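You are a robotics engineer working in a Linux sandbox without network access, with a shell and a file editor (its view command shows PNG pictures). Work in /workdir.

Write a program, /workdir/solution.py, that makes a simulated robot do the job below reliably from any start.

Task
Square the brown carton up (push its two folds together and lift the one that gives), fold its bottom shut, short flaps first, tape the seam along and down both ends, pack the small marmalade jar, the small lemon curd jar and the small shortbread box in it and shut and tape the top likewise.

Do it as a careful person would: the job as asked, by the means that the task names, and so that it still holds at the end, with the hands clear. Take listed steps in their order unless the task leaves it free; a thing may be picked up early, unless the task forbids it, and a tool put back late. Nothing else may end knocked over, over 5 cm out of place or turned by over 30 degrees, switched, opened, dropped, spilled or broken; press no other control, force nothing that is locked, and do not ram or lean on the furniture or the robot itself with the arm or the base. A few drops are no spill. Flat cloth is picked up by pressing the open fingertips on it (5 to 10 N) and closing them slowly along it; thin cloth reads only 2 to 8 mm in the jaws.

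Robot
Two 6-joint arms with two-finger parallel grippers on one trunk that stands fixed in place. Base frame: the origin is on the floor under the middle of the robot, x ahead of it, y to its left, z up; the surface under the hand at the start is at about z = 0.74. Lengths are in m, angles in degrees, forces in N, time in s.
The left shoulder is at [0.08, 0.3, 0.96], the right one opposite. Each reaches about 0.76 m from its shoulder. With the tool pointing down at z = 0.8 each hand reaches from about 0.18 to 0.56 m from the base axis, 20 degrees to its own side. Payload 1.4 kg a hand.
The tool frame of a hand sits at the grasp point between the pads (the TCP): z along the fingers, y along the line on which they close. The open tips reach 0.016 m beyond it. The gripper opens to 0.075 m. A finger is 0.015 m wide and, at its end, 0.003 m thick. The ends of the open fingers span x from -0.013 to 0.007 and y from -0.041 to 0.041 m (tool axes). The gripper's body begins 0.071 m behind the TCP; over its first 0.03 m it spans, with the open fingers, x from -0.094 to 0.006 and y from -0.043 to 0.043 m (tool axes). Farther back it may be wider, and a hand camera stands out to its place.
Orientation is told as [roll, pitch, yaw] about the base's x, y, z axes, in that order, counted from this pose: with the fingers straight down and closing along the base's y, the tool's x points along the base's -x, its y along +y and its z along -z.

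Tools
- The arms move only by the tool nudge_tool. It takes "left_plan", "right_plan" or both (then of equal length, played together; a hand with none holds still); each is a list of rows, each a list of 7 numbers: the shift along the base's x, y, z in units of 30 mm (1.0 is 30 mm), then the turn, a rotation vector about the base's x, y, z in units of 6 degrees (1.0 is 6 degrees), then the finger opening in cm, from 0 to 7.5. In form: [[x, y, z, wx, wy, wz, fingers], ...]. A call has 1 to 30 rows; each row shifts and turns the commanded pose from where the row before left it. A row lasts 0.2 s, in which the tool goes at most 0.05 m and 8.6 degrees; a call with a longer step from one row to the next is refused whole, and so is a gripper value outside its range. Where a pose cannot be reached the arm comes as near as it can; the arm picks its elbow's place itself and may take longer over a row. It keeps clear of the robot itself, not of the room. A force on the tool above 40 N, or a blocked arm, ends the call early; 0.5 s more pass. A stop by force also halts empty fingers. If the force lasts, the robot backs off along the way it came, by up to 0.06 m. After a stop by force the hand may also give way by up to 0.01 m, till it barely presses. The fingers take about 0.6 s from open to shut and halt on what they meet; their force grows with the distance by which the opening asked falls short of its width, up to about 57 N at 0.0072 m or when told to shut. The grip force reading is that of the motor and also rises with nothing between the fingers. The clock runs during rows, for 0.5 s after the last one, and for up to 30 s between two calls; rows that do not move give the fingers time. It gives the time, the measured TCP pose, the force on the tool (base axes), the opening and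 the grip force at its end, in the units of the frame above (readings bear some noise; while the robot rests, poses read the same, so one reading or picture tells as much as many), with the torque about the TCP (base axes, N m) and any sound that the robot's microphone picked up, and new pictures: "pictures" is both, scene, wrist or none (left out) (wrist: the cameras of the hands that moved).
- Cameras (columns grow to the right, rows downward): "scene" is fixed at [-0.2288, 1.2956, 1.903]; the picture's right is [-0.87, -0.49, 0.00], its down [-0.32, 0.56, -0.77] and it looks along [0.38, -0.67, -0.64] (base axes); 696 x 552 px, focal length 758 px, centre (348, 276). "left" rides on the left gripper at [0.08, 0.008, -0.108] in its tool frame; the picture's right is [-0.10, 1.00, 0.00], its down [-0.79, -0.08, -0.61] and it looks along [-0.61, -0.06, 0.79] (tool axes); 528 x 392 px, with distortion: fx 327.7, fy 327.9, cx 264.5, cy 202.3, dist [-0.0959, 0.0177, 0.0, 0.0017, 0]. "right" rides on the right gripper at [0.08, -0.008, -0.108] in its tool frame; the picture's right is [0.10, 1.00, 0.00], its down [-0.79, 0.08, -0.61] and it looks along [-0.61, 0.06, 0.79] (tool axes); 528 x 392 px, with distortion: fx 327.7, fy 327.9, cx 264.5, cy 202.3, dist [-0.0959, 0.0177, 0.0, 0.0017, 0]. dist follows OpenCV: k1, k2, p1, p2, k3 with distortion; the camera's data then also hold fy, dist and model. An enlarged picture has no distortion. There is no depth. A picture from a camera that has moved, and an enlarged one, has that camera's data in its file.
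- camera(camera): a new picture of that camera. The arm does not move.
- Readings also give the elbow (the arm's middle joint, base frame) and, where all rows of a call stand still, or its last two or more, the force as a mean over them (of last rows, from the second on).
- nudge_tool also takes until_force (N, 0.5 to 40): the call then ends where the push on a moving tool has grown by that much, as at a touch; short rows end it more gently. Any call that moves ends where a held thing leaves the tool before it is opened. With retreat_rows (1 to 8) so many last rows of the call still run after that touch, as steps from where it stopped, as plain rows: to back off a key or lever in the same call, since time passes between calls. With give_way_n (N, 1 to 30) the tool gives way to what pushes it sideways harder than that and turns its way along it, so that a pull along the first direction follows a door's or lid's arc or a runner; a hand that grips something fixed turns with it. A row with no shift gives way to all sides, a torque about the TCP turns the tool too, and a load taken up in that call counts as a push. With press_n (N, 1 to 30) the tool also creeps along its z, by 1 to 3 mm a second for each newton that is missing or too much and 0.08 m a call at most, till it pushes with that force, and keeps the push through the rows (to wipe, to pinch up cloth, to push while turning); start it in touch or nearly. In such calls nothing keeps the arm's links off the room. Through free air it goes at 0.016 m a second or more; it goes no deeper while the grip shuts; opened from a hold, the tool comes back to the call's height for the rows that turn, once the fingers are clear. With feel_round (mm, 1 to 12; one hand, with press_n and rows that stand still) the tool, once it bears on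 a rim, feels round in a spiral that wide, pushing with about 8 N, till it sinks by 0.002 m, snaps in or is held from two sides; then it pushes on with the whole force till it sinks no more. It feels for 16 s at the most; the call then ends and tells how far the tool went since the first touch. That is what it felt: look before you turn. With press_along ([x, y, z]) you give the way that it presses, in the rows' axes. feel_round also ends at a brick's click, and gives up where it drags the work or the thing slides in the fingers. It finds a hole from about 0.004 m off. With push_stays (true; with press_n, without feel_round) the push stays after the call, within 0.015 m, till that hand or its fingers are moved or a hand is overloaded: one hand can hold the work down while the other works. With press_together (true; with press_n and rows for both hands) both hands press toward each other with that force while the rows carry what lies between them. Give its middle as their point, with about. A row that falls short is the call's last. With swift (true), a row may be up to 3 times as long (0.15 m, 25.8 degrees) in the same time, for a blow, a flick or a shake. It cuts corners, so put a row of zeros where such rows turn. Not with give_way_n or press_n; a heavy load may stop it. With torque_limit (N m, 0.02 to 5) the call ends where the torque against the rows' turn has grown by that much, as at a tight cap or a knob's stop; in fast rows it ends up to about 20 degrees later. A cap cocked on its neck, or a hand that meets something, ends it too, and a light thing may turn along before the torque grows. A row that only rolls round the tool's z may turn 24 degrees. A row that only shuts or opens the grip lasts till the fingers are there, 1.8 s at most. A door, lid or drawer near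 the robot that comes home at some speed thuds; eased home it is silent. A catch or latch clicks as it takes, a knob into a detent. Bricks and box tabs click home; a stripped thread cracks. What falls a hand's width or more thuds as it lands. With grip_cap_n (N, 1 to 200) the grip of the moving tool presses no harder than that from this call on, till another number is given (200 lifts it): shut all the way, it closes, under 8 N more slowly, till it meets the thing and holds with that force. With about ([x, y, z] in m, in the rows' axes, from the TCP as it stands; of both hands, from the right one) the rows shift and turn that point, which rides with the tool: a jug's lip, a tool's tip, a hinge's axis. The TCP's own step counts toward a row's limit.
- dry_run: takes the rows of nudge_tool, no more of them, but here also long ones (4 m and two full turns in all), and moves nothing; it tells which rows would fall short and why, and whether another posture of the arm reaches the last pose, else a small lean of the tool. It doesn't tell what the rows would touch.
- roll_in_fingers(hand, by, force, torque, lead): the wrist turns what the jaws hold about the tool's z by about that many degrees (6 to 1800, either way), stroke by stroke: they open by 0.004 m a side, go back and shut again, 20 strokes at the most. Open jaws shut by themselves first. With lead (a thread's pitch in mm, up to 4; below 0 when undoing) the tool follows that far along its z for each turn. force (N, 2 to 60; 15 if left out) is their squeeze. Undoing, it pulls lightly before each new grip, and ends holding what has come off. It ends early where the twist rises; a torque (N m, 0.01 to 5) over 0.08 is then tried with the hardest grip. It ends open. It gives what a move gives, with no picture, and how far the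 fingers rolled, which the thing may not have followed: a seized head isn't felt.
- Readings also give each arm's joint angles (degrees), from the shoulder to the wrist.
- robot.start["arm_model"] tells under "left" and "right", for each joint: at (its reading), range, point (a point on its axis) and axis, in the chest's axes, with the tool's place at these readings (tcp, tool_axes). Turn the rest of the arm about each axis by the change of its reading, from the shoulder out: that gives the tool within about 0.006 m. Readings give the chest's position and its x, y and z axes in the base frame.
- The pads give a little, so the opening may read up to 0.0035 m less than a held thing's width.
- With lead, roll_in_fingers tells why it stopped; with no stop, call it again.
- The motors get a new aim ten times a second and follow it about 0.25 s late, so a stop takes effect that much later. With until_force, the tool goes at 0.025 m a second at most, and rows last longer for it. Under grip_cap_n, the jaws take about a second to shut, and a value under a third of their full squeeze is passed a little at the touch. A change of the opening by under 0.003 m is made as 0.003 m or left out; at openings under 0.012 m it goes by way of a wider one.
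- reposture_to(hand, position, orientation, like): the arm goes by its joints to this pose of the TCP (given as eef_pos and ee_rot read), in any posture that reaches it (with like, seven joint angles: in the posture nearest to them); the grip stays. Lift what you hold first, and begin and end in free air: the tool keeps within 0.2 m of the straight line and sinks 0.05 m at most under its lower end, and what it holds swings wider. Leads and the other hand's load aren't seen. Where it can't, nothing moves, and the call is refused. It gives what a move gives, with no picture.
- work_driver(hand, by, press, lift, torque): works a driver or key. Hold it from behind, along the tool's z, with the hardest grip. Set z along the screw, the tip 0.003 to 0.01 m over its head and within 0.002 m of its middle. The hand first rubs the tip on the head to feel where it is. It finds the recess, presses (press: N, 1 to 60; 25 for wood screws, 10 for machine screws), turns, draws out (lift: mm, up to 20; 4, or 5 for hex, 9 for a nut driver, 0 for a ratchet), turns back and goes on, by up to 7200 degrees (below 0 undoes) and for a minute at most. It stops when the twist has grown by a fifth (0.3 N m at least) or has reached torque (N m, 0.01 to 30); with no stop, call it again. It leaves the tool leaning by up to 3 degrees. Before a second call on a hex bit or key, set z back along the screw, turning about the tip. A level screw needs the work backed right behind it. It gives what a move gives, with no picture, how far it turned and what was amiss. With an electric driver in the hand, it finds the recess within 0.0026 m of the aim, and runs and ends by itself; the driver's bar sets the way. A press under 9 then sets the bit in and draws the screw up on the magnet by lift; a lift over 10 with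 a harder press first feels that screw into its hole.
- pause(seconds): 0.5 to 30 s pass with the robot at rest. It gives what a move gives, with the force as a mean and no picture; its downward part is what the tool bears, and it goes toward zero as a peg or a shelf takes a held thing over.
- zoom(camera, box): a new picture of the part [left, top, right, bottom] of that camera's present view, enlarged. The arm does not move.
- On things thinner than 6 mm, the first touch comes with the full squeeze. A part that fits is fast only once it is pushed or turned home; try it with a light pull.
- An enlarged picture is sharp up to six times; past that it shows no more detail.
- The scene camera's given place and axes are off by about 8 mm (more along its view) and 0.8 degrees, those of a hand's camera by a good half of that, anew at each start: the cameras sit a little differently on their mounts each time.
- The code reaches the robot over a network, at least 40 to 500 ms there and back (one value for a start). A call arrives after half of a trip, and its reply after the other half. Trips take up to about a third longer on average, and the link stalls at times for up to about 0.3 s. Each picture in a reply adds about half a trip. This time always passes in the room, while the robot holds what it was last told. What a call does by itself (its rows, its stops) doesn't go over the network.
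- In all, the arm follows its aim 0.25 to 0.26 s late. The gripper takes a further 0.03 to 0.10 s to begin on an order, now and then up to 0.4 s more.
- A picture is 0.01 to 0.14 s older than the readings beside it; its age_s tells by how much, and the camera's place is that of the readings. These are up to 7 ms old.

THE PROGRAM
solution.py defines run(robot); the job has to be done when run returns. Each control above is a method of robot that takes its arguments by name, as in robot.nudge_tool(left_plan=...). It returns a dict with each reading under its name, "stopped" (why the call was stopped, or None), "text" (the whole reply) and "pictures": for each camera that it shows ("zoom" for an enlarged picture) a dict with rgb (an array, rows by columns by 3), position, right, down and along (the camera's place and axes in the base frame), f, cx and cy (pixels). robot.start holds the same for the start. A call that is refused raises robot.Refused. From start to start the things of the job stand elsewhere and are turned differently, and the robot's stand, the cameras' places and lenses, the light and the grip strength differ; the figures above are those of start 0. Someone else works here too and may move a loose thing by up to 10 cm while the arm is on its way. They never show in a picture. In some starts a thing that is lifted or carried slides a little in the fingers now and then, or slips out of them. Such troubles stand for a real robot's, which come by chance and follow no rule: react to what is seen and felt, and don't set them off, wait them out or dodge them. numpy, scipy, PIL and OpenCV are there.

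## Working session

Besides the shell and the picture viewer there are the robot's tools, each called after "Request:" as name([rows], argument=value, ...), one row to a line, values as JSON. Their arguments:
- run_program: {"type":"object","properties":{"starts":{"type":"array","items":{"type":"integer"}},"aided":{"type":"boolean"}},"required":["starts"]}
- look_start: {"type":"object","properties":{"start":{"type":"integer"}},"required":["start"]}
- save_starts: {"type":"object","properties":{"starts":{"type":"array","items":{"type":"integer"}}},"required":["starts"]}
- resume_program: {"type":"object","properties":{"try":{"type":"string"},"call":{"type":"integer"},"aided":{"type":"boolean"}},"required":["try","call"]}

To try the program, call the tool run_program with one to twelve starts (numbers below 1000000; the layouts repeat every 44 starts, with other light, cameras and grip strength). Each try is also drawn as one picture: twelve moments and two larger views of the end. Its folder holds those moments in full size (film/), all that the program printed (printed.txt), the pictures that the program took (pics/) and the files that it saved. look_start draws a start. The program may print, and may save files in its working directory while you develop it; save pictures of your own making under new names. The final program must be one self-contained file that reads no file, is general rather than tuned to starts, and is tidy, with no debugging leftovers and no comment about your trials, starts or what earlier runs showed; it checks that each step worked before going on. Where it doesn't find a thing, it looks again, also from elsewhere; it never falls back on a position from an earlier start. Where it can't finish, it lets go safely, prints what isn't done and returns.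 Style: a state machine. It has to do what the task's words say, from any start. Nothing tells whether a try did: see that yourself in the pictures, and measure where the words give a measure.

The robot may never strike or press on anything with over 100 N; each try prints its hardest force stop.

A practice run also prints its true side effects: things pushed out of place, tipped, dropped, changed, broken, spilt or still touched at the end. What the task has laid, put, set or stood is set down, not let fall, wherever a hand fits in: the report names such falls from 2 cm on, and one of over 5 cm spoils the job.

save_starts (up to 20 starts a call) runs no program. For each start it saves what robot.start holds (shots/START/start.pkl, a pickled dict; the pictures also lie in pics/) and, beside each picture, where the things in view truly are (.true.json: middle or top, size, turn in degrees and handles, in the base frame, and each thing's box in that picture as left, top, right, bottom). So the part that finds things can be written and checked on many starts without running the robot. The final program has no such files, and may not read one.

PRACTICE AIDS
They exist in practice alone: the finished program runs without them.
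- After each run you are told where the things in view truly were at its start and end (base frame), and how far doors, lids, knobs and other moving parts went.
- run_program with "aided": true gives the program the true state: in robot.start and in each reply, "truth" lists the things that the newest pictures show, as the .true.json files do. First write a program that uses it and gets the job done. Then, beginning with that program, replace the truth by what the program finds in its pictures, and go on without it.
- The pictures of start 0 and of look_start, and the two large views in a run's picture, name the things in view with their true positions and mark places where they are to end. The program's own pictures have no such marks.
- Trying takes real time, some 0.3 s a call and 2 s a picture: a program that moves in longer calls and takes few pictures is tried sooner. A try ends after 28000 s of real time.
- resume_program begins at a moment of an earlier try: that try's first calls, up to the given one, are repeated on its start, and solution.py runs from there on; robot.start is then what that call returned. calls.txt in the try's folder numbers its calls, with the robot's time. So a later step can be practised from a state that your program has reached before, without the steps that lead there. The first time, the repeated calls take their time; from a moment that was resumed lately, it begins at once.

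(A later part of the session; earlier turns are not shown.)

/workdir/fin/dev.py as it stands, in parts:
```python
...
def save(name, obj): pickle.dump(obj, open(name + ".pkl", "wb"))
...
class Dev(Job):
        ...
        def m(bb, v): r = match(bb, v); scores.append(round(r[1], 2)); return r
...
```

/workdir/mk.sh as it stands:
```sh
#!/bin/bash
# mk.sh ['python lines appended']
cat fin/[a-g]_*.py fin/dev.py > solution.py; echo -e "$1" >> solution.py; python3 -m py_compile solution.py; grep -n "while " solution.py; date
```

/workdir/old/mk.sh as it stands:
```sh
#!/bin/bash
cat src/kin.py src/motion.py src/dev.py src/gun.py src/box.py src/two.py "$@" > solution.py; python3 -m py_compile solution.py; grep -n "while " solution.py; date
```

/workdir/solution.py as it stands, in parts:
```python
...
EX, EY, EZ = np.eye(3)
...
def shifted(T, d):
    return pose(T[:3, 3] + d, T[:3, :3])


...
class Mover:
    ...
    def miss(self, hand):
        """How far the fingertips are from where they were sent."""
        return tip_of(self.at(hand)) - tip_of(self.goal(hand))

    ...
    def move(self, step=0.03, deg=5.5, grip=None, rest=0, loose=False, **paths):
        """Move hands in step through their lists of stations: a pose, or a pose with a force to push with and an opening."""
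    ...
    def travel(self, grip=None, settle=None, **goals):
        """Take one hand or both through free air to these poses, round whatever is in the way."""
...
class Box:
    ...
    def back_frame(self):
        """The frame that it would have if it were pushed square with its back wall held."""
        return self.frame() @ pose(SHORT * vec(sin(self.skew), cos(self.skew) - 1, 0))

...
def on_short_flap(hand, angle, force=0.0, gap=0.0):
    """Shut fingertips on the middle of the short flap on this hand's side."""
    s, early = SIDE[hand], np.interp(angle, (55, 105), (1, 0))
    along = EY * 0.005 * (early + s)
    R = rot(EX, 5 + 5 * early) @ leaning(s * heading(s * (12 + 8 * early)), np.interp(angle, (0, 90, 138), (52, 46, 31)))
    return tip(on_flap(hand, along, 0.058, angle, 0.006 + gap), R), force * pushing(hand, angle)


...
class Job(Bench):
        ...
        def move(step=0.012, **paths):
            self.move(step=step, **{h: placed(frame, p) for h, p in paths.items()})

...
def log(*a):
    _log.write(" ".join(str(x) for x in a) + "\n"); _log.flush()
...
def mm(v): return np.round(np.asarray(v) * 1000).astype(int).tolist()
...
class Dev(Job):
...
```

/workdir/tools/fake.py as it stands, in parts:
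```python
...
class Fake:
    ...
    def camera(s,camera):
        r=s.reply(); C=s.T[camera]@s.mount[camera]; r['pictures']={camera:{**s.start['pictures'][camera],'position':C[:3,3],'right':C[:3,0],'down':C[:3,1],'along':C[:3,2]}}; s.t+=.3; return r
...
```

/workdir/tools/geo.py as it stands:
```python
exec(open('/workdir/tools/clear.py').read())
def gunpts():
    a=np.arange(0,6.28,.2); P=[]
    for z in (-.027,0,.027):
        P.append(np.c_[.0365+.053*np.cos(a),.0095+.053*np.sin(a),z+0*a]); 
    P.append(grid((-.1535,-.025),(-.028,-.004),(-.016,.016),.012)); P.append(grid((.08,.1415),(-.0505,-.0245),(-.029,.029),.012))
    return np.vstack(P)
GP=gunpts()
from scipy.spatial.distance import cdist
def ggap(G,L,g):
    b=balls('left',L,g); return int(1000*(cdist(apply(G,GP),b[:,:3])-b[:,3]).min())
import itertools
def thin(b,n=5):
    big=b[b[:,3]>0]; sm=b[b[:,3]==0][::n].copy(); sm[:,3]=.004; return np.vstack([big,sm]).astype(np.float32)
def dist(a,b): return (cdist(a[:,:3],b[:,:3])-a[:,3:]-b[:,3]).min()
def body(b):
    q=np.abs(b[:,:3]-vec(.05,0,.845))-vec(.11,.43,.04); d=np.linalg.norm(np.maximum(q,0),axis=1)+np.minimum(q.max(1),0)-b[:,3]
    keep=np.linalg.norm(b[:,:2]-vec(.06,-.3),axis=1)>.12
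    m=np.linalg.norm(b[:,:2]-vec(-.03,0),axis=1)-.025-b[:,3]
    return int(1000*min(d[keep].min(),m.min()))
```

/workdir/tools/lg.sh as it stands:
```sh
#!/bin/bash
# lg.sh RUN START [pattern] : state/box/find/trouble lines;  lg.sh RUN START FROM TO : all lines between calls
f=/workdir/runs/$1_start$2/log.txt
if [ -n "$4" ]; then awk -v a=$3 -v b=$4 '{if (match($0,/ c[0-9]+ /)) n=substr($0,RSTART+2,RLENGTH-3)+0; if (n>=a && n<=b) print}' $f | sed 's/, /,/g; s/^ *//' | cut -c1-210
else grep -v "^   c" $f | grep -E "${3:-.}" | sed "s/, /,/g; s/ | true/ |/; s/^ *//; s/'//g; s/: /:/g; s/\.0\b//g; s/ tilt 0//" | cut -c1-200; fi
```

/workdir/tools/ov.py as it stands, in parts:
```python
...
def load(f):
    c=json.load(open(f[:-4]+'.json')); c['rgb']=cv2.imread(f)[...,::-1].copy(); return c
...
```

```bash
cd /workdir; tools/lg.sh 072 10 101 134 | cut -c1-170; echo; tools/lg.sh 071 1 122 135 | cut -c1-170;  tools/lg.sh 071 6 | grep -A4 "stand_up" | cut -c1-200 | head -8; tools/lg.sh 071 10 | grep -A9 "stand_up" | cut -c1-200; ls runs/072_start10/film; ls
```

```text
BOX c101 exp[370,0][-85,10,0,2,-8,1] est[366,18][-87,9,8,-2,6,-1]  sc[0.96] 4s | true M[370,12,858] yaw -85.0 tilt 91 wall 83.7 {'l': 0.0,'r': -0.0,'f': 0.2,'b': 1.2}
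== c101 t170 real298 fold_left
c102 t173 travel:541<fold_left:1549 L[-5,-2,-2] a2 f[0,-1,4] w0 
c103 t174 settle:552<travel:545 L[5,-1,2] a1 f[6,-1,2] w0 
c104 t175 settle:552<travel:545 L[1,2,-2] a1 f[0,-3,-6] w0 
c105 t178 fold_left:1552<<module>:74 L[-2,-4,-1] a1 f[-6,6,-2] w0 
c106 t181 fold_left:1553<<module>:74 L[-10,7,-10] a3 f[-6,3,-2] w0 
c107 t183 fold_left:1554<<module>:74 L[-1,-2,-1] a0 f[0,-2,-6] w0 
c108 t184 unpinch:1523<fold_left:1556 R[0,3,6] a2 f[-6,-1,0] w3 
c109 t186 fingers:556<unpinch:1524 R[3,-2,3] a1 f[-7,-2,-1] w60 
c110 t190 travel:541<look:1079 L[1,2,-2] a1 f[-1,5,-7] w75 R[2,3,4] a2 f[4,1,5] w75 
BOX c112 exp[365,6][-87,0,53,-2,6,-1] est[364,11][-85,4,2,3,5,2]  sc[0.94] 7s | true M[368,10,856] yaw -85.0 tilt 90 wall 85.0 {'l': 1.4,'r': -0.0,'f': 0.2,'b': 0.3}
!! TROUBLE fold_left the left flap has not folded ['fold_left:1559']
c113 t194 travel:541<withdraw:1842 R[5,-6,-3] a2 f[1,1,4] w75 
c114 t197 travel:541<withdraw:1842 L[1,7,-1] a3 f[0,0,4] w75 
== c114 t197 real344 take_stock
c115 t200 travel:541<look:1079 L[0,3,2] a1 f[3,1,-5] w75 R[-3,0,-4] a1 f[0,-1,-6] w75 
BOX c117 exp[364,11][-85,4,2,3,5,2] est[365,13][-85,6,3,2,4,2]  sc[0.94] 6s | true M[368,10,856] yaw -85.0 tilt 90 wall 85.0 {'l': 1.4,'r': -0.0,'f': 0.2,'b': 0.3}
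== c117 t200 real351 fold_left
c118 t203 travel:541<hold_back_flap:1531 R[0,-2,0] a1 f[-7,-2,-2] w60 
c119 t205 hold_back_flap:1532<fold_left:1546 R[-4,2,5] a1 f[1,0,3] w60 
c120 t206 fingers:556<pinch:1517 R[1,3,6] a1 f[1,-1,4] w2 
c121 t208 hold_back_flap:1535<fold_left:1546 R[-4,5,5] a2 f[-11,-1,1] w2 
BOX c122 exp[370,0][-85,6,3,2,4,0] est[365,9][-83,7,4,2,4,2]  sc[0.97] 2s | true M[368,7,858] yaw -83.0 tilt 90 wall 84.0 {'l': 1.4,'r': -0.0,'f': 0.2,'b': 1.7}
c123 t211 travel:541<fold_left:1549 L[-3,-1,-3] a1 f[0,-1,4] w0 
c124 t212 settle:552<travel:545 L[4,-1,2] a1 f[6,-2,3] w0 
c125 t213 settle:552<travel:545 L[2,1,0] a1 f[6,-3,2] w0 
c126 t216 fold_left:1552<<module>:74 L[-1,-2,-2] a0 f[-6,7,-2] w0 
c127 t219 fold_left:1553<<module>:74 L[-6,3,-2] a2 f[-8,6,3] w0 
c128 t221 fold_left:1554<<module>:74 L[4,-2,5] a1 f[0,-2,-3] w0 
c129 t222 unpinch:1523<fold_left:1556 R[-2,-4,5] a0 f[-11,-4,-3] w2 
c130 t224 fingers:556<unpinch:1524 R[-2,-4,5] a0 f[1,0,0] w60 
c131 t229 travel:541<look:1079 R[0,2,2] a1 f[4,2,5] w75 L[-1,0,-1] a1 f[-2,6,-8] w75 
BOX c133 exp[366,-1][-83,0,53,2,4,2] est[367,-4][-85,4,2,3,4,3]  sc[0.95] 8s | true M[371,-6,856] yaw -85.0 tilt 90 wall 85.1 {'l': 1.4,'r': -0.0,'f': 0.2,'b': 0.7}
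!! TROUBLE fold_left the left flap has not folded ['fold_left:1559']
c134 t233 travel:541<withdraw:1842 R[2,0,1] a1 f[1,1,3] w75 

BOX c122 exp[370,0][-85,13,-3,6,-4,4] est[376,13][-84,13,-3,-1,2,-16]  sc[0.93] 4s | true M[370,14,859] yaw -84.0 tilt 90 wall 78.5 {'l': 0.0,'r': -0.0,'f': 0.1,'b': 0.4}
== c122 t180 real352 fold_left
c123 t184 travel:541<fold_left:1529 L[-9,-1,-6] a2 f[-1,-1,3] w0 
c124 t185 settle:552<travel:545 L[8,0,2] a2 f[1,-2,-4] w0 
c125 t186 settle:552<travel:545 L[2,1,0] a1 f[2,0,-6] w0 
c126 t188 fold_left:1530<<module>:74 L[1,5,-2] a1 f[-5,5,0] w0 
c127 t190 fold_left:1531<<module>:74 L[-1,2,-2] a1 f[-7,-1,-3] w0 
c128 t194 fold_left:1536<<module>:74 L[5,4,3] a2 f[-6,4,2] w0 
c129 t196 fold_left:1537<<module>:74 L[2,-1,0] a1 f[5,-3,2] w0 
c130 t197 unpinch:1501<fold_left:1539 R[0,1,3] a1 f[-6,-4,-2] w2 
c131 t199 fingers:556<unpinch:1502 R[1,0,2] a1 f[-6,-4,-2] w60 
c132 t203 travel:541<look:1068 R[1,-1,5] a1 f[5,2,5] w75 L[-1,0,0] a1 f[2,2,-4] w75 
BOX c134 exp[375,-3][-84,0,53,-1,2,-16] est[374,-5][-81,3,45,2,3,2]  sc[0.9] 10s | true M[372,-3,856] yaw -83.0 tilt 90 wall 89.1 {'l': 49.1,'r': -0.0,'f': 0.1,'b': -1.0}
== c134 t203 real409 crease_left
c135 t206 travel:541<crease_left:1549 L[4,-2,-1] a1 f[0,0,3] w44 
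== c116 t168 real339 stand_up
BOX c127 exp[370,0][-85,10,3,-3,-3,1] est[368,6][-84,11,2,1,5,-1]  sc[0.95] 3s | M[370,10,857] yaw -86 tilt 90 wall 80.8 {l:0,r:0.1,f:0.1,b:0.5}
== c127 t187 real374 fold_left
BOX c139 exp[368,-7][-84,0,53,1,5,-1] est[369,1][-86,7,49,-4,1,2]  sc[0.91] 11s | M[370,4,856] yaw -86 tilt 90 wall 85.3 {l:50.3,r:0.1,f:-1.5,b:0}
== c139 t208 real428 crease_left
== c77 t130 real263 stand_up
BOX c88 exp[370,0][-85,11,3,4,-2,0] est[367,23][-84,11,3,-3,7,-1]  sc[0.97] 4s | M[374,15,856] yaw -85 tilt 90 wall 83.8 {l:0,r:-0,f:0.1,b:1.8}
== c88 t153 real298 fold_left
BOX c101 exp[367,9][-84,0,53,-3,7,-1] est[380,6][-88,6,2,3,5,1]  sc[0.95] 9s | M[384,4,856] yaw -88 tilt 90 wall 84 {l:1.4,r:-0,f:0.1,b:0.6}
!! TROUBLE fold_left the left flap has not folded [fold_left:1542]
== c103 t185 real367 take_stock
BOX c106 exp[380,6][-88,6,2,3,5,1] est[381,6][-89,6,3,3,4,2]  sc[0.95] 8s | M[384,4,856] yaw -88 tilt 90 wall 84 {l:1.4,r:-0,f:0.1,b:0.6}
== c106 t188 real374 fold_left
BOX c113 exp[370,0][-85,6,3,3,4,0] est[376,3][-82,7,2,7,7,1]  sc[0.97] 3s | M[380,5,856] yaw -85 tilt 90 wall 81.5 {l:1.4,r:-0,f:0.1,b:2.7}
!! TROUBLE fold_left a row fell short [fold_left:1539,unpinch:1502,fingers:556,send:1851]
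00_0s.png
01_22s.png
02_54s.png
03_71s.png
04_95s.png
05_114s.png
06_144s.png
07_173s.png
08_216s.png
09_257s.png
10_319s.png
11_358s.png
L
__pycache__
exp
fin
fin_071
mk.sh
old
pics
runs
shots
solution.py
src
start0
tools
view
```

```bash
cd /workdir; for s in 10 20 34; do ls runs/072_start$s/film | tr '\n' ' '; echo; grep -E "fold_left:155[2-4]" runs/072_start$s/log.txt | awk '{printf "%s:%s ", $2, substr($3,11,4)}'; echo; done
```

```text
00_0s.png 01_22s.png 02_54s.png 03_71s.png 04_95s.png 05_114s.png 06_144s.png 07_173s.png 08_216s.png 09_257s.png 10_319s.png 11_358s.png 
t178:1552 t181:1553 t183:1554 t216:1552 t219:1553 t221:1554 t256:1552 t260:1553 t262:1554 t297:1552 t300:1553 t302:1554 t337:1552 t340:1553 t342:1554 
00_0s.png 01_32s.png 02_59s.png 03_85s.png 04_109s.png 05_139s.png 06_168s.png 07_211s.png 08_267s.png 09_330s.png 10_391s.png 11_468s.png 
t276:1552 t279:1553 t282:1554 t317:1552 t320:1553 t322:1554 t357:1552 t360:1553 t363:1554 t401:1552 t404:1553 t406:1554 t446:1552 t449:1553 t451:1554 
00_0s.png 01_18s.png 02_47s.png 03_65s.png 04_82s.png 05_108s.png 06_130s.png 07_166s.png 08_200s.png 09_234s.png 10_292s.png 11_334s.png 
t176:1552 t179:1553 t181:1554 t211:1552 t214:1553 t216:1554 t247:1552 t250:1553 t252:1554 t281:1552 t284:1553 t286:1554 t315:1552 t318:1553 t320:1554 
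```

```bash
cd /workdir; python3 - <<'EOF'
from PIL import Image
ims=[Image.open(f'runs/072_start10/film/{n}.png') for n in ('08_216s','09_257s')]
print(ims[0].size)
W,H=ims[0].size
c=[im.crop((int(W*.25),int(H*.15),int(W*.75),int(H*.7))).resize((700,int(700*H*.55/(W*.5)))) for im in ims]
o=Image.new('RGB',(1400,c[0].size[1])); [o.paste(x,(700*i,0)) for i,x in enumerate(c)]; o.save('view/m.png')
EOF
grep -n "short_pose" -A7 tools/geo.py exp/g9.py src/*.py | head -60 | cut -c1-240
```

```text
(640, 400)
src/box.py:17:def short_pose(h,M,u,phi,out=0,dd=.02,r=.058,zh=.158,end=.03):
src/box.py-18-    s=SIDE[h]; w=np.cross(EZ,u); k=np.interp(phi,(55,105),(1,0)); t=rot(EZ,s*(12+8*k))@(s*u)
src/box.py-19-    p=swing(M-s*u*.102+w*((.07-dd-end)*k+end)+EZ*zh,s*u,r,phi,.006+out)
src/box.py-20-    return tip(p,rot(u,5+5*k)@aim(lean(t,np.interp(phi,(0,90,138),(52,46,31))),-t))
src/box.py-21-def straddle(M,u,depth,g,gap=.006,zh=.158,dw=-.022,mu=10):
src/box.py-22-    w=np.cross(EZ,u); return tip(M-u*(.104+gap-g/2)+w*dw+EZ*(zh-depth),aim(lean(w,mu),-w))
src/box.py-23-def back_pose(M,u,phi,rho,g,r=.04,ins=.052,lam=45,zh=.162):
src/box.py-24-    w=np.cross(EZ,u); o=swing(M-u*(.102-ins)+w*.072+EZ*zh,-w,r,phi,.0035)
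```

View /workdir/view/m.png

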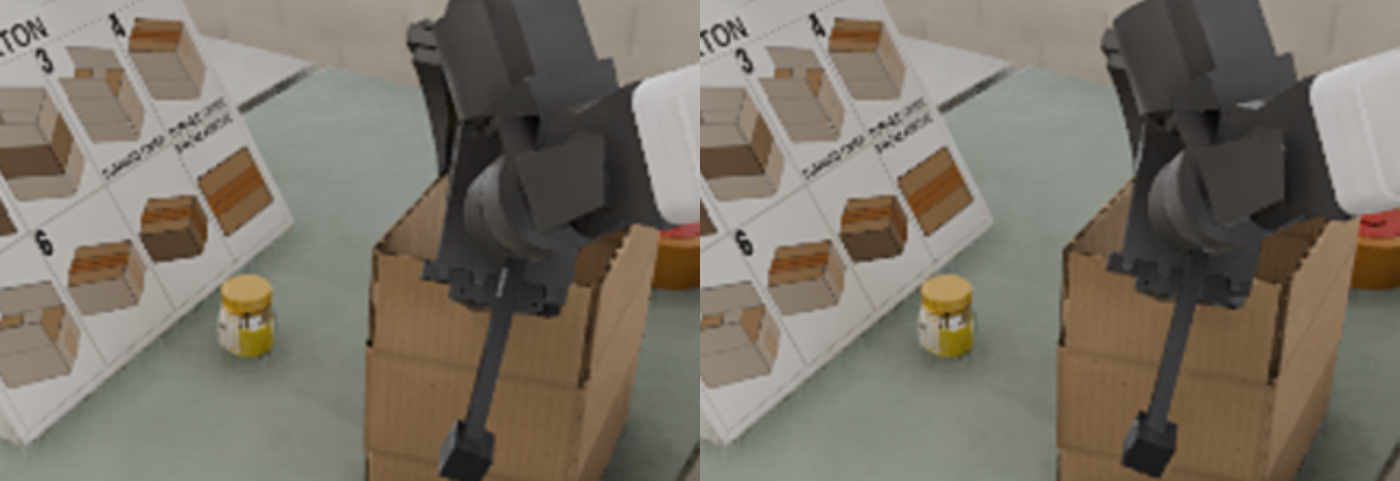

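```bash
cd /workdir; cat > exp/j1.py <<'EOF'
def _fold(s):
    box = s.box; frame = box.back_frame()
    plans = {-89: (0.005, 0.045, -0.03), -78: (0.045, 0.025, 0.005)}.get(round(s.yaw0), (0.025, 0.005, 0.045) if s.y0 > 0 else (-0.03, 0.045, 0.025))
    def state(tag):
        s.fresh = set(); s.robot.camera(camera="scene"); T = s.truth
        g = lambda n: T[n]["now"] if n in s.fresh else None
        wall = g("carton left wall") or g("carton right wall") or (g("carton back wall") and 180 - g("carton back wall"))
        log("  X", tag, "wall", wall, "l", g("carton left bottom flap"), "f", g("carton front bottom flap"), "b", g("carton back bottom flap"), "yaw", T["carton"]["yaw"], T["carton"].get("tilt"), mm(T["carton left bottom flap"]["centre"]), "F", np.round(s.last["left_ft_force"][1]), mm(s.miss("left")), mm(s.miss("right")))
    for along in plans:
        at = lambda gap: frame @ shifted(on_short_flap("left", 0, gap=gap)[0], EY * (along - 0.01))
        s.travel(grip=0, settle=0.003, left=at(0.04)); state(f"along {along} start")
        for gap in np.arange(0.015, -0.0331, -0.003):
            s.move(step=0.006, left=at(gap)); state(f"{gap * 1000:.0f}")
        s.move(step=0.012, left=at(0.04)); state("back")
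    raise Stop
Dev.fold_left = _fold
_survey = Dev.survey
def _s(s):
    t = [t for t in s.robot.start["truth"] if t["name"] == "brown carton"][0]; s.yaw0, s.y0 = t["yaw"], t["centre"][1]
    _survey(s)
Dev.survey = _s
EOF
./mk.sh "$(cat exp/j1.py)" | tail -1; python3 - <<'EOF'
import pickle,json,glob
for n in (1,6,10,34):
    for f in glob.glob(f'/workdir/shots/{n}/pics/*scene.true.json'):
        d=json.load(open(f)); d=d if isinstance(d,list) else d.get('things',d)
        print(n,[(t['yaw'],t['centre']) for t in d if t['name']=='brown carton'])
EOF
tail -5 solution.py
```

```text
1 [(-84.0, [0.401, -0.012, 0.742])]
6 [(-76.0, [0.4, 0.184, 0.742])]
10 [(-89.0, [0.44, 0.08, 0.742])]
34 [(-78.0, [0.297, 0.253, 0.742])]
_survey = Dev.survey
def _s(s):
    t = [t for t in s.robot.start["truth"] if t["name"] == "brown carton"][0]; s.yaw0, s.y0 = t["yaw"], t["centre"][1]
    _survey(s)
Dev.survey = _s
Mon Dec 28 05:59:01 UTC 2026
```

Request:
run_program(starts=[10,34,6,1], aided=true)

```text
start 10: the program ran to its end; ended at 244 s after 209 calls; force stops 0; side effects: gr carton back bottom is still touched; picture: runs/073_start10/film.png
truly, at the start (base frame, m): brown carton middle [0.44, 0.08, 0.742], turned -89.0 degrees; small marmalade jar middle [0.542, 0.333, 0.771], turned -133.0 degrees; brown carton inside top [0.4, 0.079, 0.813], turned -89.0 degrees; small lemon curd jar middle [0.637, -0.038, 0.771], turned 111.0 degrees; small shortbread box middle [0.524, -0.236, 0.76], turned 161.0 degrees; brown carton left bottom flap middle [0.362, 0.108, 0.748], turned to 0.0 degrees (shut 90.0, open 0.0); brown carton front bottom flap middle [0.358, 0.078, 0.742], turned to 0.0 degrees (shut 90.0, open 0.0); brown carton left wall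 middle [0.439, 0.11, 0.748], turned to 2.0 degrees (shut 90.0, open 0.0); brown carton left top flap middle [0.516, 0.111, 0.748], turned to 0.0 degrees (shut 90.0, open 0.0); brown carton back bottom flap middle [0.361, -0.062, 0.751], turned to 0.0 degrees (shut 90.0, open 0.0); brown carton front top flap middle [0.521, 0.081, 0.742], turned to 0.0 degrees (shut 90.0, open 0.0); brown carton back wall middle [0.442, -0.06, 0.751], turned to 178.0 degrees (shut 90.0, open 0.0); brown carton right bottom flap middle [0.366, -0.092, 0.744], turned to -0.0 degrees (shut 90.0, open 0.0); brown carton right wall middle [0.443, -0.09, 0.744], turned to 2.0 degrees (shut 90.0, open 0.0); red tape gun middle [0.561, -0.406, 0.769], turned 3.0 degrees; brown carton back top flap middle [0.524, -0.058, 0.751], turned to 0.0 degrees (shut 90.0, open 0.0)
truly, at the end (base frame, m): brown carton middle [0.304, 0.011, 0.857], turned -85.0 degrees; small marmalade jar middle [0.542, 0.333, 0.771], turned -133.0 degrees; brown carton inside top [0.375, 0.016, 0.896], turned -85.0 degrees; small lemon curd jar middle [0.637, -0.038, 0.771], turned 111.0 degrees; small shortbread box middle [0.503, -0.426, 0.76], turned -117.0 degrees; brown carton back bottom flap middle [0.447, 0.008, 0.938], turned to 0.5 degrees (shut 90.0, open 0.0); brown carton left bottom flap middle [0.368, 0.11, 0.934], turned to 1.5 degrees (shut 90.0, open 0.0); brown carton right bottom flap middle [0.384, -0.092, 0.934], turned to -0.0 degrees (shut 90.0, open 0.0); brown carton back wall middle [0.447, 0.009, 0.856], turned to 95.7 degrees (shut 90.0, open 0.0); brown carton left wall middle [0.368, 0.111, 0.857], turned to 84.3 degrees (shut 90.0, open 0.0); brown carton right wall middle [0.384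, -0.092, 0.857], turned to 84.3 degrees (shut 90.0, open 0.0); brown carton front bottom flap middle [0.304, 0.011, 0.938], turned to 0.0 degrees (shut 90.0, open 0.0); brown carton back top flap middle [0.446, 0.008, 0.775], turned to 1.9 degrees (shut 90.0, open 0.0); brown carton left top flap middle [0.367, 0.111, 0.779], turned to 0.0 degrees (shut 90.0, open 0.0); brown carton right top flap middle [0.383, -0.092, 0.779], turned to -0.0 degrees (shut 90.0, open 0.0); brown carton front top flap middle [0.304, 0.011, 0.775], turned to 0.3 degrees (shut 90.0, open 0.0)
truly, parts that move: brown carton left bottom flap turns from 90 (shut) to 0 (open) degrees: 0 at the start, 0 to 9.4 on the way, 1.5 at the end; brown carton front bottom flap turns from 90 (shut) to 0 (open) degrees: 0 at the start, 0 to 0.1 on the way, 0 at the end; brown carton left wall turns from 90 (shut) to 0 (open) degrees: 2 at the start, 2 to 135 on the way, 84.3 at the end; brown carton left top flap turns from 90 (shut) to 0 (open) degrees: 0 at the start, 0 to 0 on the way, 0 at the end; brown carton back bottom flap turns from 90 (shut) to 0 (open) degrees: 0 at the start, -12.9 to 2.2 on the way, 0.5 at the end; brown carton front top flap turns from 90 (shut) to 0 (open) degrees: 0 at the start, 0 to 4.1 on the way, 0.3 at the end; brown carton back wall turns from 90 (shut) to 0 (open) degrees: 178 at the start, 45 to 178 on the way, 95.7 at the end; brown carton right bottom flap turns from 90 (shut) to 0 (open) degrees: -0 at the start, -0 to -0 on the way, -0 at the end
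stopped in _fold

start 34: the program ran to its end; ended at 238 s after 230 calls; force stops 0; side effects: gr carton back bottom is still touched; picture: runs/073_start34/film.png
truly, at the start (base frame, m): brown carton middle [0.297, 0.253, 0.742], turned -78.0 degrees; small marmalade jar middle [0.447, 0.391, 0.771], turned -84.0 degrees; brown carton inside top [0.258, 0.245, 0.813], turned -78.0 degrees; small lemon curd jar middle [0.269, 0.426, 0.771], turned 154.0 degrees; small shortbread box middle [0.285, -0.059, 0.76], turned 86.0 degrees; brown carton back bottom flap middle [0.246, 0.099, 0.751], turned to 0.0 degrees (shut 90.0, open 0.0); brown carton back wall middle [0.326, 0.116, 0.751], turned to 178.0 degrees (shut 90.0, open 0.0); brown carton back top flap middle [0.405, 0.132, 0.751], turned to 0.0 degrees (shut 90.0, open 0.0); brown carton left wall middle [0.291, 0.282, 0.748], turned to 2.0 degrees (shut 90.0, open 0.0); brown carton left top flap middle [0.367, 0.298, 0.748], turned to 0.0 degrees (shut 90.0, open 0.0); brown carton left bottom flap middle [0.215, 0.266, 0.748], turned to 0.0 degrees (shut 90.0, open 0.0); brown carton front top flap middle [0.377, 0.269, 0.742], turned to 0.0 degrees (shut 90.0, open 0.0); brown carton front bottom flap middle [0.217, 0.236, 0.742], turned to 0.0 degrees (shut 90.0, open 0.0); carton leaflet middle [0.638, 0.051, 0.873], turned -97.0 degrees; red tape gun middle [0.361, -0.318, 0.769], turned 6.0 degrees
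truly, at the end (base frame, m): brown carton middle [0.304, -0.023, 0.856], turned -84.0 degrees; small marmalade jar middle [0.473, 0.399, 0.771], turned -84.0 degrees; brown carton inside top [0.375, -0.015, 0.896], turned -84.0 degrees; small lemon curd jar middle [0.269, 0.426, 0.771], turned 154.0 degrees; small shortbread box middle [0.473, -0.478, 0.76], turned 30.0 degrees; brown carton back bottom flap middle [0.442, 0.014, 0.938], turned to 0.5 degrees (shut 90.0, open 0.0); brown carton left bottom flap middle [0.363, 0.093, 0.934], turned to 6.4 degrees (shut 90.0, open 0.0); brown carton right bottom flap middle [0.385, -0.106, 0.934], turned to -0.0 degrees (shut 90.0, open 0.0); brown carton back wall middle [0.443, 0.014, 0.856], turned to 81.4 degrees (shut 90.0, open 0.0); brown carton left wall middle [0.362, 0.097, 0.856], turned to 98.6 degrees (shut 90.0, open 0.0); brown carton right wall middle [0.385, -0.106, 0.856], turned to 98.6 degrees (shut 90.0, open 0.0); brown carton front bottom flap middle [0.304, -0.023, 0.938], turned to 0.1 degrees (shut 90.0, open 0.0); brown carton back top flap middle [0.442, 0.014, 0.775], turned to 0.3 degrees (shut 90.0, open 0.0); brown carton left top flap middle [0.362, 0.097, 0.779], turned to 0.0 degrees (shut 90.0, open 0.0); brown carton right top flap middle [0.384, -0.106, 0.779], turned to 0.0 degrees (shut 90.0, open 0.0); brown carton front top flap middle [0.304, -0.023, 0.775], turned to 0.7 degrees (shut 90.0, open 0.0)
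truly, parts that move: brown carton back bottom flap turns from 90 (shut) to 0 (open) degrees: 0 at the start, -15.1 to 0.8 on the way, 0.5 at the end; brown carton back wall turns from 90 (shut) to 0 (open) degrees: 178 at the start, 45 to 178 on the way, 81.4 at the end; brown carton back top flap turns from 90 (shut) to 0 (open) degrees: 0 at the start, 0 to 0.3 on the way, 0.3 at the end; brown carton left wall turns from 90 (shut) to 0 (open) degrees: 2 at the start, 2 to 135 on the way, 98.6 at the end; brown carton left top flap turns from 90 (shut) to 0 (open) degrees: 0 at the start, 0 to 0 on the way, 0 at the end; brown carton left bottom flap turns from 90 (shut) to 0 (open) degrees: 0 at the start, 0 to 19 on the way, 6.4 at the end; brown carton front top flap turns from 90 (shut) to 0 (open) degrees: 0 at the start, 0 to 3.6 on the way, 0.7 at the end; brown carton front bottom flap turns from 90 (shut) to 0 (open) degrees: 0 at the start, 0 to 0.1 on the way, 0.1 at the end
stopped in _fold

start 6: the program ran to its end; ended at 259 s after 255 calls; force stops 0; side effects: gr carton back bottom is still touched; picture: runs/073_start6/film.png
truly, at the start (base frame, m): brown carton middle [0.4, 0.184, 0.742], turned -76.0 degrees; small marmalade jar middle [0.262, 0.316, 0.771], turned -128.0 degrees; brown carton inside top [0.362, 0.174, 0.813], turned -76.0 degrees; small lemon curd jar middle [0.536, 0.283, 0.771], turned -78.0 degrees; small shortbread box middle [0.45, -0.167, 0.76], turned -5.0 degrees; brown carton back bottom flap middle [0.355, 0.028, 0.751], turned to 0.0 degrees (shut 90.0, open 0.0); brown carton left bottom flap middle [0.318, 0.194, 0.748], turned to 0.0 degrees (shut 90.0, open 0.0); brown carton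 left wall middle [0.393, 0.213, 0.748], turned to 2.0 degrees (shut 90.0, open 0.0); brown carton front bottom flap middle [0.321, 0.164, 0.742], turned to 0.0 degrees (shut 90.0, open 0.0); brown carton back wall middle [0.434, 0.048, 0.751], turned to 178.0 degrees (shut 90.0, open 0.0); brown carton left top flap middle [0.468, 0.232, 0.748], turned to 0.0 degrees (shut 90.0, open 0.0); brown carton front top flap middle [0.479, 0.204, 0.742], turned to 0.0 degrees (shut 90.0, open 0.0); brown carton back top flap middle [0.513, 0.068, 0.751], turned to 0.0 degrees (shut 90.0, open 0.0); red tape gun middle [0.368, -0.348, 0.769], turned -14.0 degrees
truly, at the end (base frame, m): brown carton middle [0.296, 0.011, 0.857], turned -85.0 degrees; small marmalade jar middle [0.268, 0.361, 0.771], turned -158.0 degrees; brown carton inside top [0.367, 0.016, 0.896], turned -85.0 degrees; small lemon curd jar middle [0.513, 0.406, 0.771], turned -78.0 degrees; small shortbread box middle [0.235, -0.341, 0.76], turned 61.0 degrees; brown carton back bottom flap middle [0.44, 0.01, 0.938], turned to -0.7 degrees (shut 90.0, open 0.0); brown carton left bottom flap middle [0.36, 0.108, 0.934], turned to 6.4 degrees (shut 90.0, open 0.0); brown carton right bottom flap middle [0.375, -0.091, 0.934], turned to 0.0 degrees (shut 90.0, open 0.0); brown carton back wall middle [0.439, 0.01, 0.856], turned to 94.9 degrees (shut 90.0, open 0.0); brown carton left wall middle [0.36, 0.112, 0.856], turned to 85.1 degrees (shut 90.0, open 0.0); brown carton right wall middle [0.376, -0.091, 0.856], turned to 85.1 degrees (shut 90.0, open 0.0); brown carton front bottom flap middle [0.296, 0.011, 0.938], turned to 0.1 degrees (shut 90.0, open 0.0); brown carton back top flap middle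 [0.439, 0.01, 0.775], turned to 1.1 degrees (shut 90.0, open 0.0); brown carton left top flap middle [0.36, 0.112, 0.779], turned to 0.0 degrees (shut 90.0, open 0.0); brown carton right top flap middle [0.375, -0.091, 0.779], turned to 0.2 degrees (shut 90.0, open 0.0); brown carton front top flap middle [0.296, 0.011, 0.775], turned to 1.2 degrees (shut 90.0, open 0.0)
truly, parts that move: brown carton back bottom flap turns from 90 (shut) to 0 (open) degrees: 0 at the start, -14.9 to 1 on the way, -0.7 at the end; brown carton left bottom flap turns from 90 (shut) to 0 (open) degrees: 0 at the start, 0 to 20.2 on the way, 6.4 at the end; brown carton left wall turns from 90 (shut) to 0 (open) degrees: 2 at the start, 2 to 135 on the way, 85.1 at the end; brown carton front bottom flap turns from 90 (shut) to 0 (open) degrees: 0 at the start, 0 to 0.2 on the way, 0.1 at the end; brown carton back wall turns from 90 (shut) to 0 (open) degrees: 178 at the start, 45 to 178 on the way, 94.9 at the end; brown carton left top flap turns from 90 (shut) to 0 (open) degrees: 0 at the start, 0 to 0 on the way, 0 at the end; brown carton front top flap turns from 90 (shut) to 0 (open) degrees: 0 at the start, 0 to 4.4 on the way, 1.2 at the end; brown carton back top flap turns from 90 (shut) to 0 (open) degrees: 0 at the start, 0 to 1.1 on the way, 1.1 at the end
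make_room: the shortbread box is not held right
make_room: the shortbread box has been moved
stopped in _fold

start 1: the program ran to its end; ended at 268 s after 254 calls; force stops 0; side effects: gr carton back bottom is still touched; picture: runs/073_start1/film.png
truly, at the start (base frame, m): brown carton middle [0.401, -0.012, 0.742], turned -84.0 degrees; small marmalade jar middle [0.409, 0.287, 0.771], turned -55.0 degrees; brown carton inside top [0.362, -0.016, 0.813], turned -84.0 degrees; small lemon curd jar middle [0.566, 0.194, 0.771], turned -45.0 degrees; small shortbread box middle [0.426, -0.307, 0.76], turned 155.0 degrees; brown carton back bottom flap middle [0.335, -0.159, 0.751], turned to 0.0 degrees (shut 90.0, open 0.0); brown carton back wall middle [0.416, -0.151, 0.751], turned to 178.0 degrees (shut 90.0, open 0.0); brown carton front bottom flap middle [0.32, -0.02, 0.742], turned to 0.0 degrees (shut 90.0, open 0.0); brown carton left bottom flap middle [0.321, 0.01, 0.748], turned to 0.0 degrees (shut 90.0, open 0.0); brown carton left wall middle [0.398, 0.018, 0.748], turned to 2.0 degrees (shut 90.0, open 0.0); brown carton back top flap middle [0.497, -0.142, 0.751], turned to 0.0 degrees (shut 90.0, open 0.0); brown carton front top flap middle [0.482, -0.003, 0.742], turned to 0.0 degrees (shut 90.0, open 0.0); brown carton left top flap middle [0.475, 0.026, 0.748], turned to 0.0 degrees (shut 90.0, open 0.0); red tape gun middle [0.443, -0.441, 0.769], turned 3.0 degrees
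truly, at the end (base frame, m): brown carton middle [0.299, 0.008, 0.86], turned -86.0 degrees; small marmalade jar middle [0.411, 0.366, 0.771], turned -55.0 degrees; brown carton inside top [0.371, 0.014, 0.898], turned -86.0 degrees; small lemon curd jar middle [0.536, 0.368, 0.771], turned -46.0 degrees; small shortbread box middle [0.283, -0.353, 0.76], turned -147.0 degrees; brown carton back bottom flap middle [0.444, 0.004, 0.939], turned to -0.6 degrees (shut 90.0, open 0.0); brown carton left bottom flap middle [0.365, 0.107, 0.935], turned to 1.4 degrees (shut 90.0, open 0.0); brown carton right bottom flap middle [0.379, -0.095, 0.938], turned to 0.0 degrees (shut 90.0, open 0.0); brown carton back wall middle [0.443, 0.003, 0.858], turned to 96.5 degrees (shut 90.0, open 0.0); brown carton left wall middle [0.364, 0.107, 0.857], turned to 83.5 degrees (shut 90.0, open 0.0); brown carton right wall middle [0.378, -0.096, 0.86], turned to 83.5 degrees (shut 90.0, open 0.0); brown carton front bottom flap middle [0.3, 0.009, 0.941], turned to 0.1 degrees (shut 90.0, open 0.0); brown carton back top flap middle [0.441, 0.002, 0.777], turned to 0.6 degrees (shut 90.0, open 0.0); brown carton right top flap middle [0.377, -0.098, 0.783], turned to -0.0 degrees (shut 90.0, open 0.0); brown carton left top flap middle [0.362, 0.106, 0.78], turned to 0.0 degrees (shut 90.0, open 0.0); brown carton front top flap middle [0.298, 0.006, 0.778], turned to 0.7 degrees (shut 90.0, open 0.0)
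truly, parts that move: brown carton back bottom flap turns from 90 (shut) to 0 (open) degrees: 0 at the start, -14.4 to 0.1 on the way, -0.6 at the end; brown carton back wall turns from 90 (shut) to 0 (open) degrees: 178 at the start, 45 to 178 on the way, 96.5 at the end; brown carton front bottom flap turns from 90 (shut) to 0 (open) degrees: 0 at the start, 0 to 0.1 on the way, 0.1 at the end; brown carton left bottom flap turns from 90 (shut) to 0 (open) degrees: 0 at the start, 0 to 15 on the way, 1.4 at the end; brown carton left wall turns from 90 (shut) to 0 (open) degrees: 2 at the start, 2 to 135 on the way, 83.5 at the end; brown carton back top flap turns from 90 (shut) to 0 (open) degrees: 0 at the start, 0 to 0.6 on the way, 0.6 at the end; brown carton front top flap turns from 90 (shut) to 0 (open) degrees: 0 at the start, 0 to 4.3 on the way, 0.7 at the end; brown carton left top flap turns from 90 (shut) to 0 (open) degrees: 0 at the start, 0 to 0 on the way, 0 at the end
make_room: stopped in row 2 (left hand): the held thing left the tool
stopped in _fold
```

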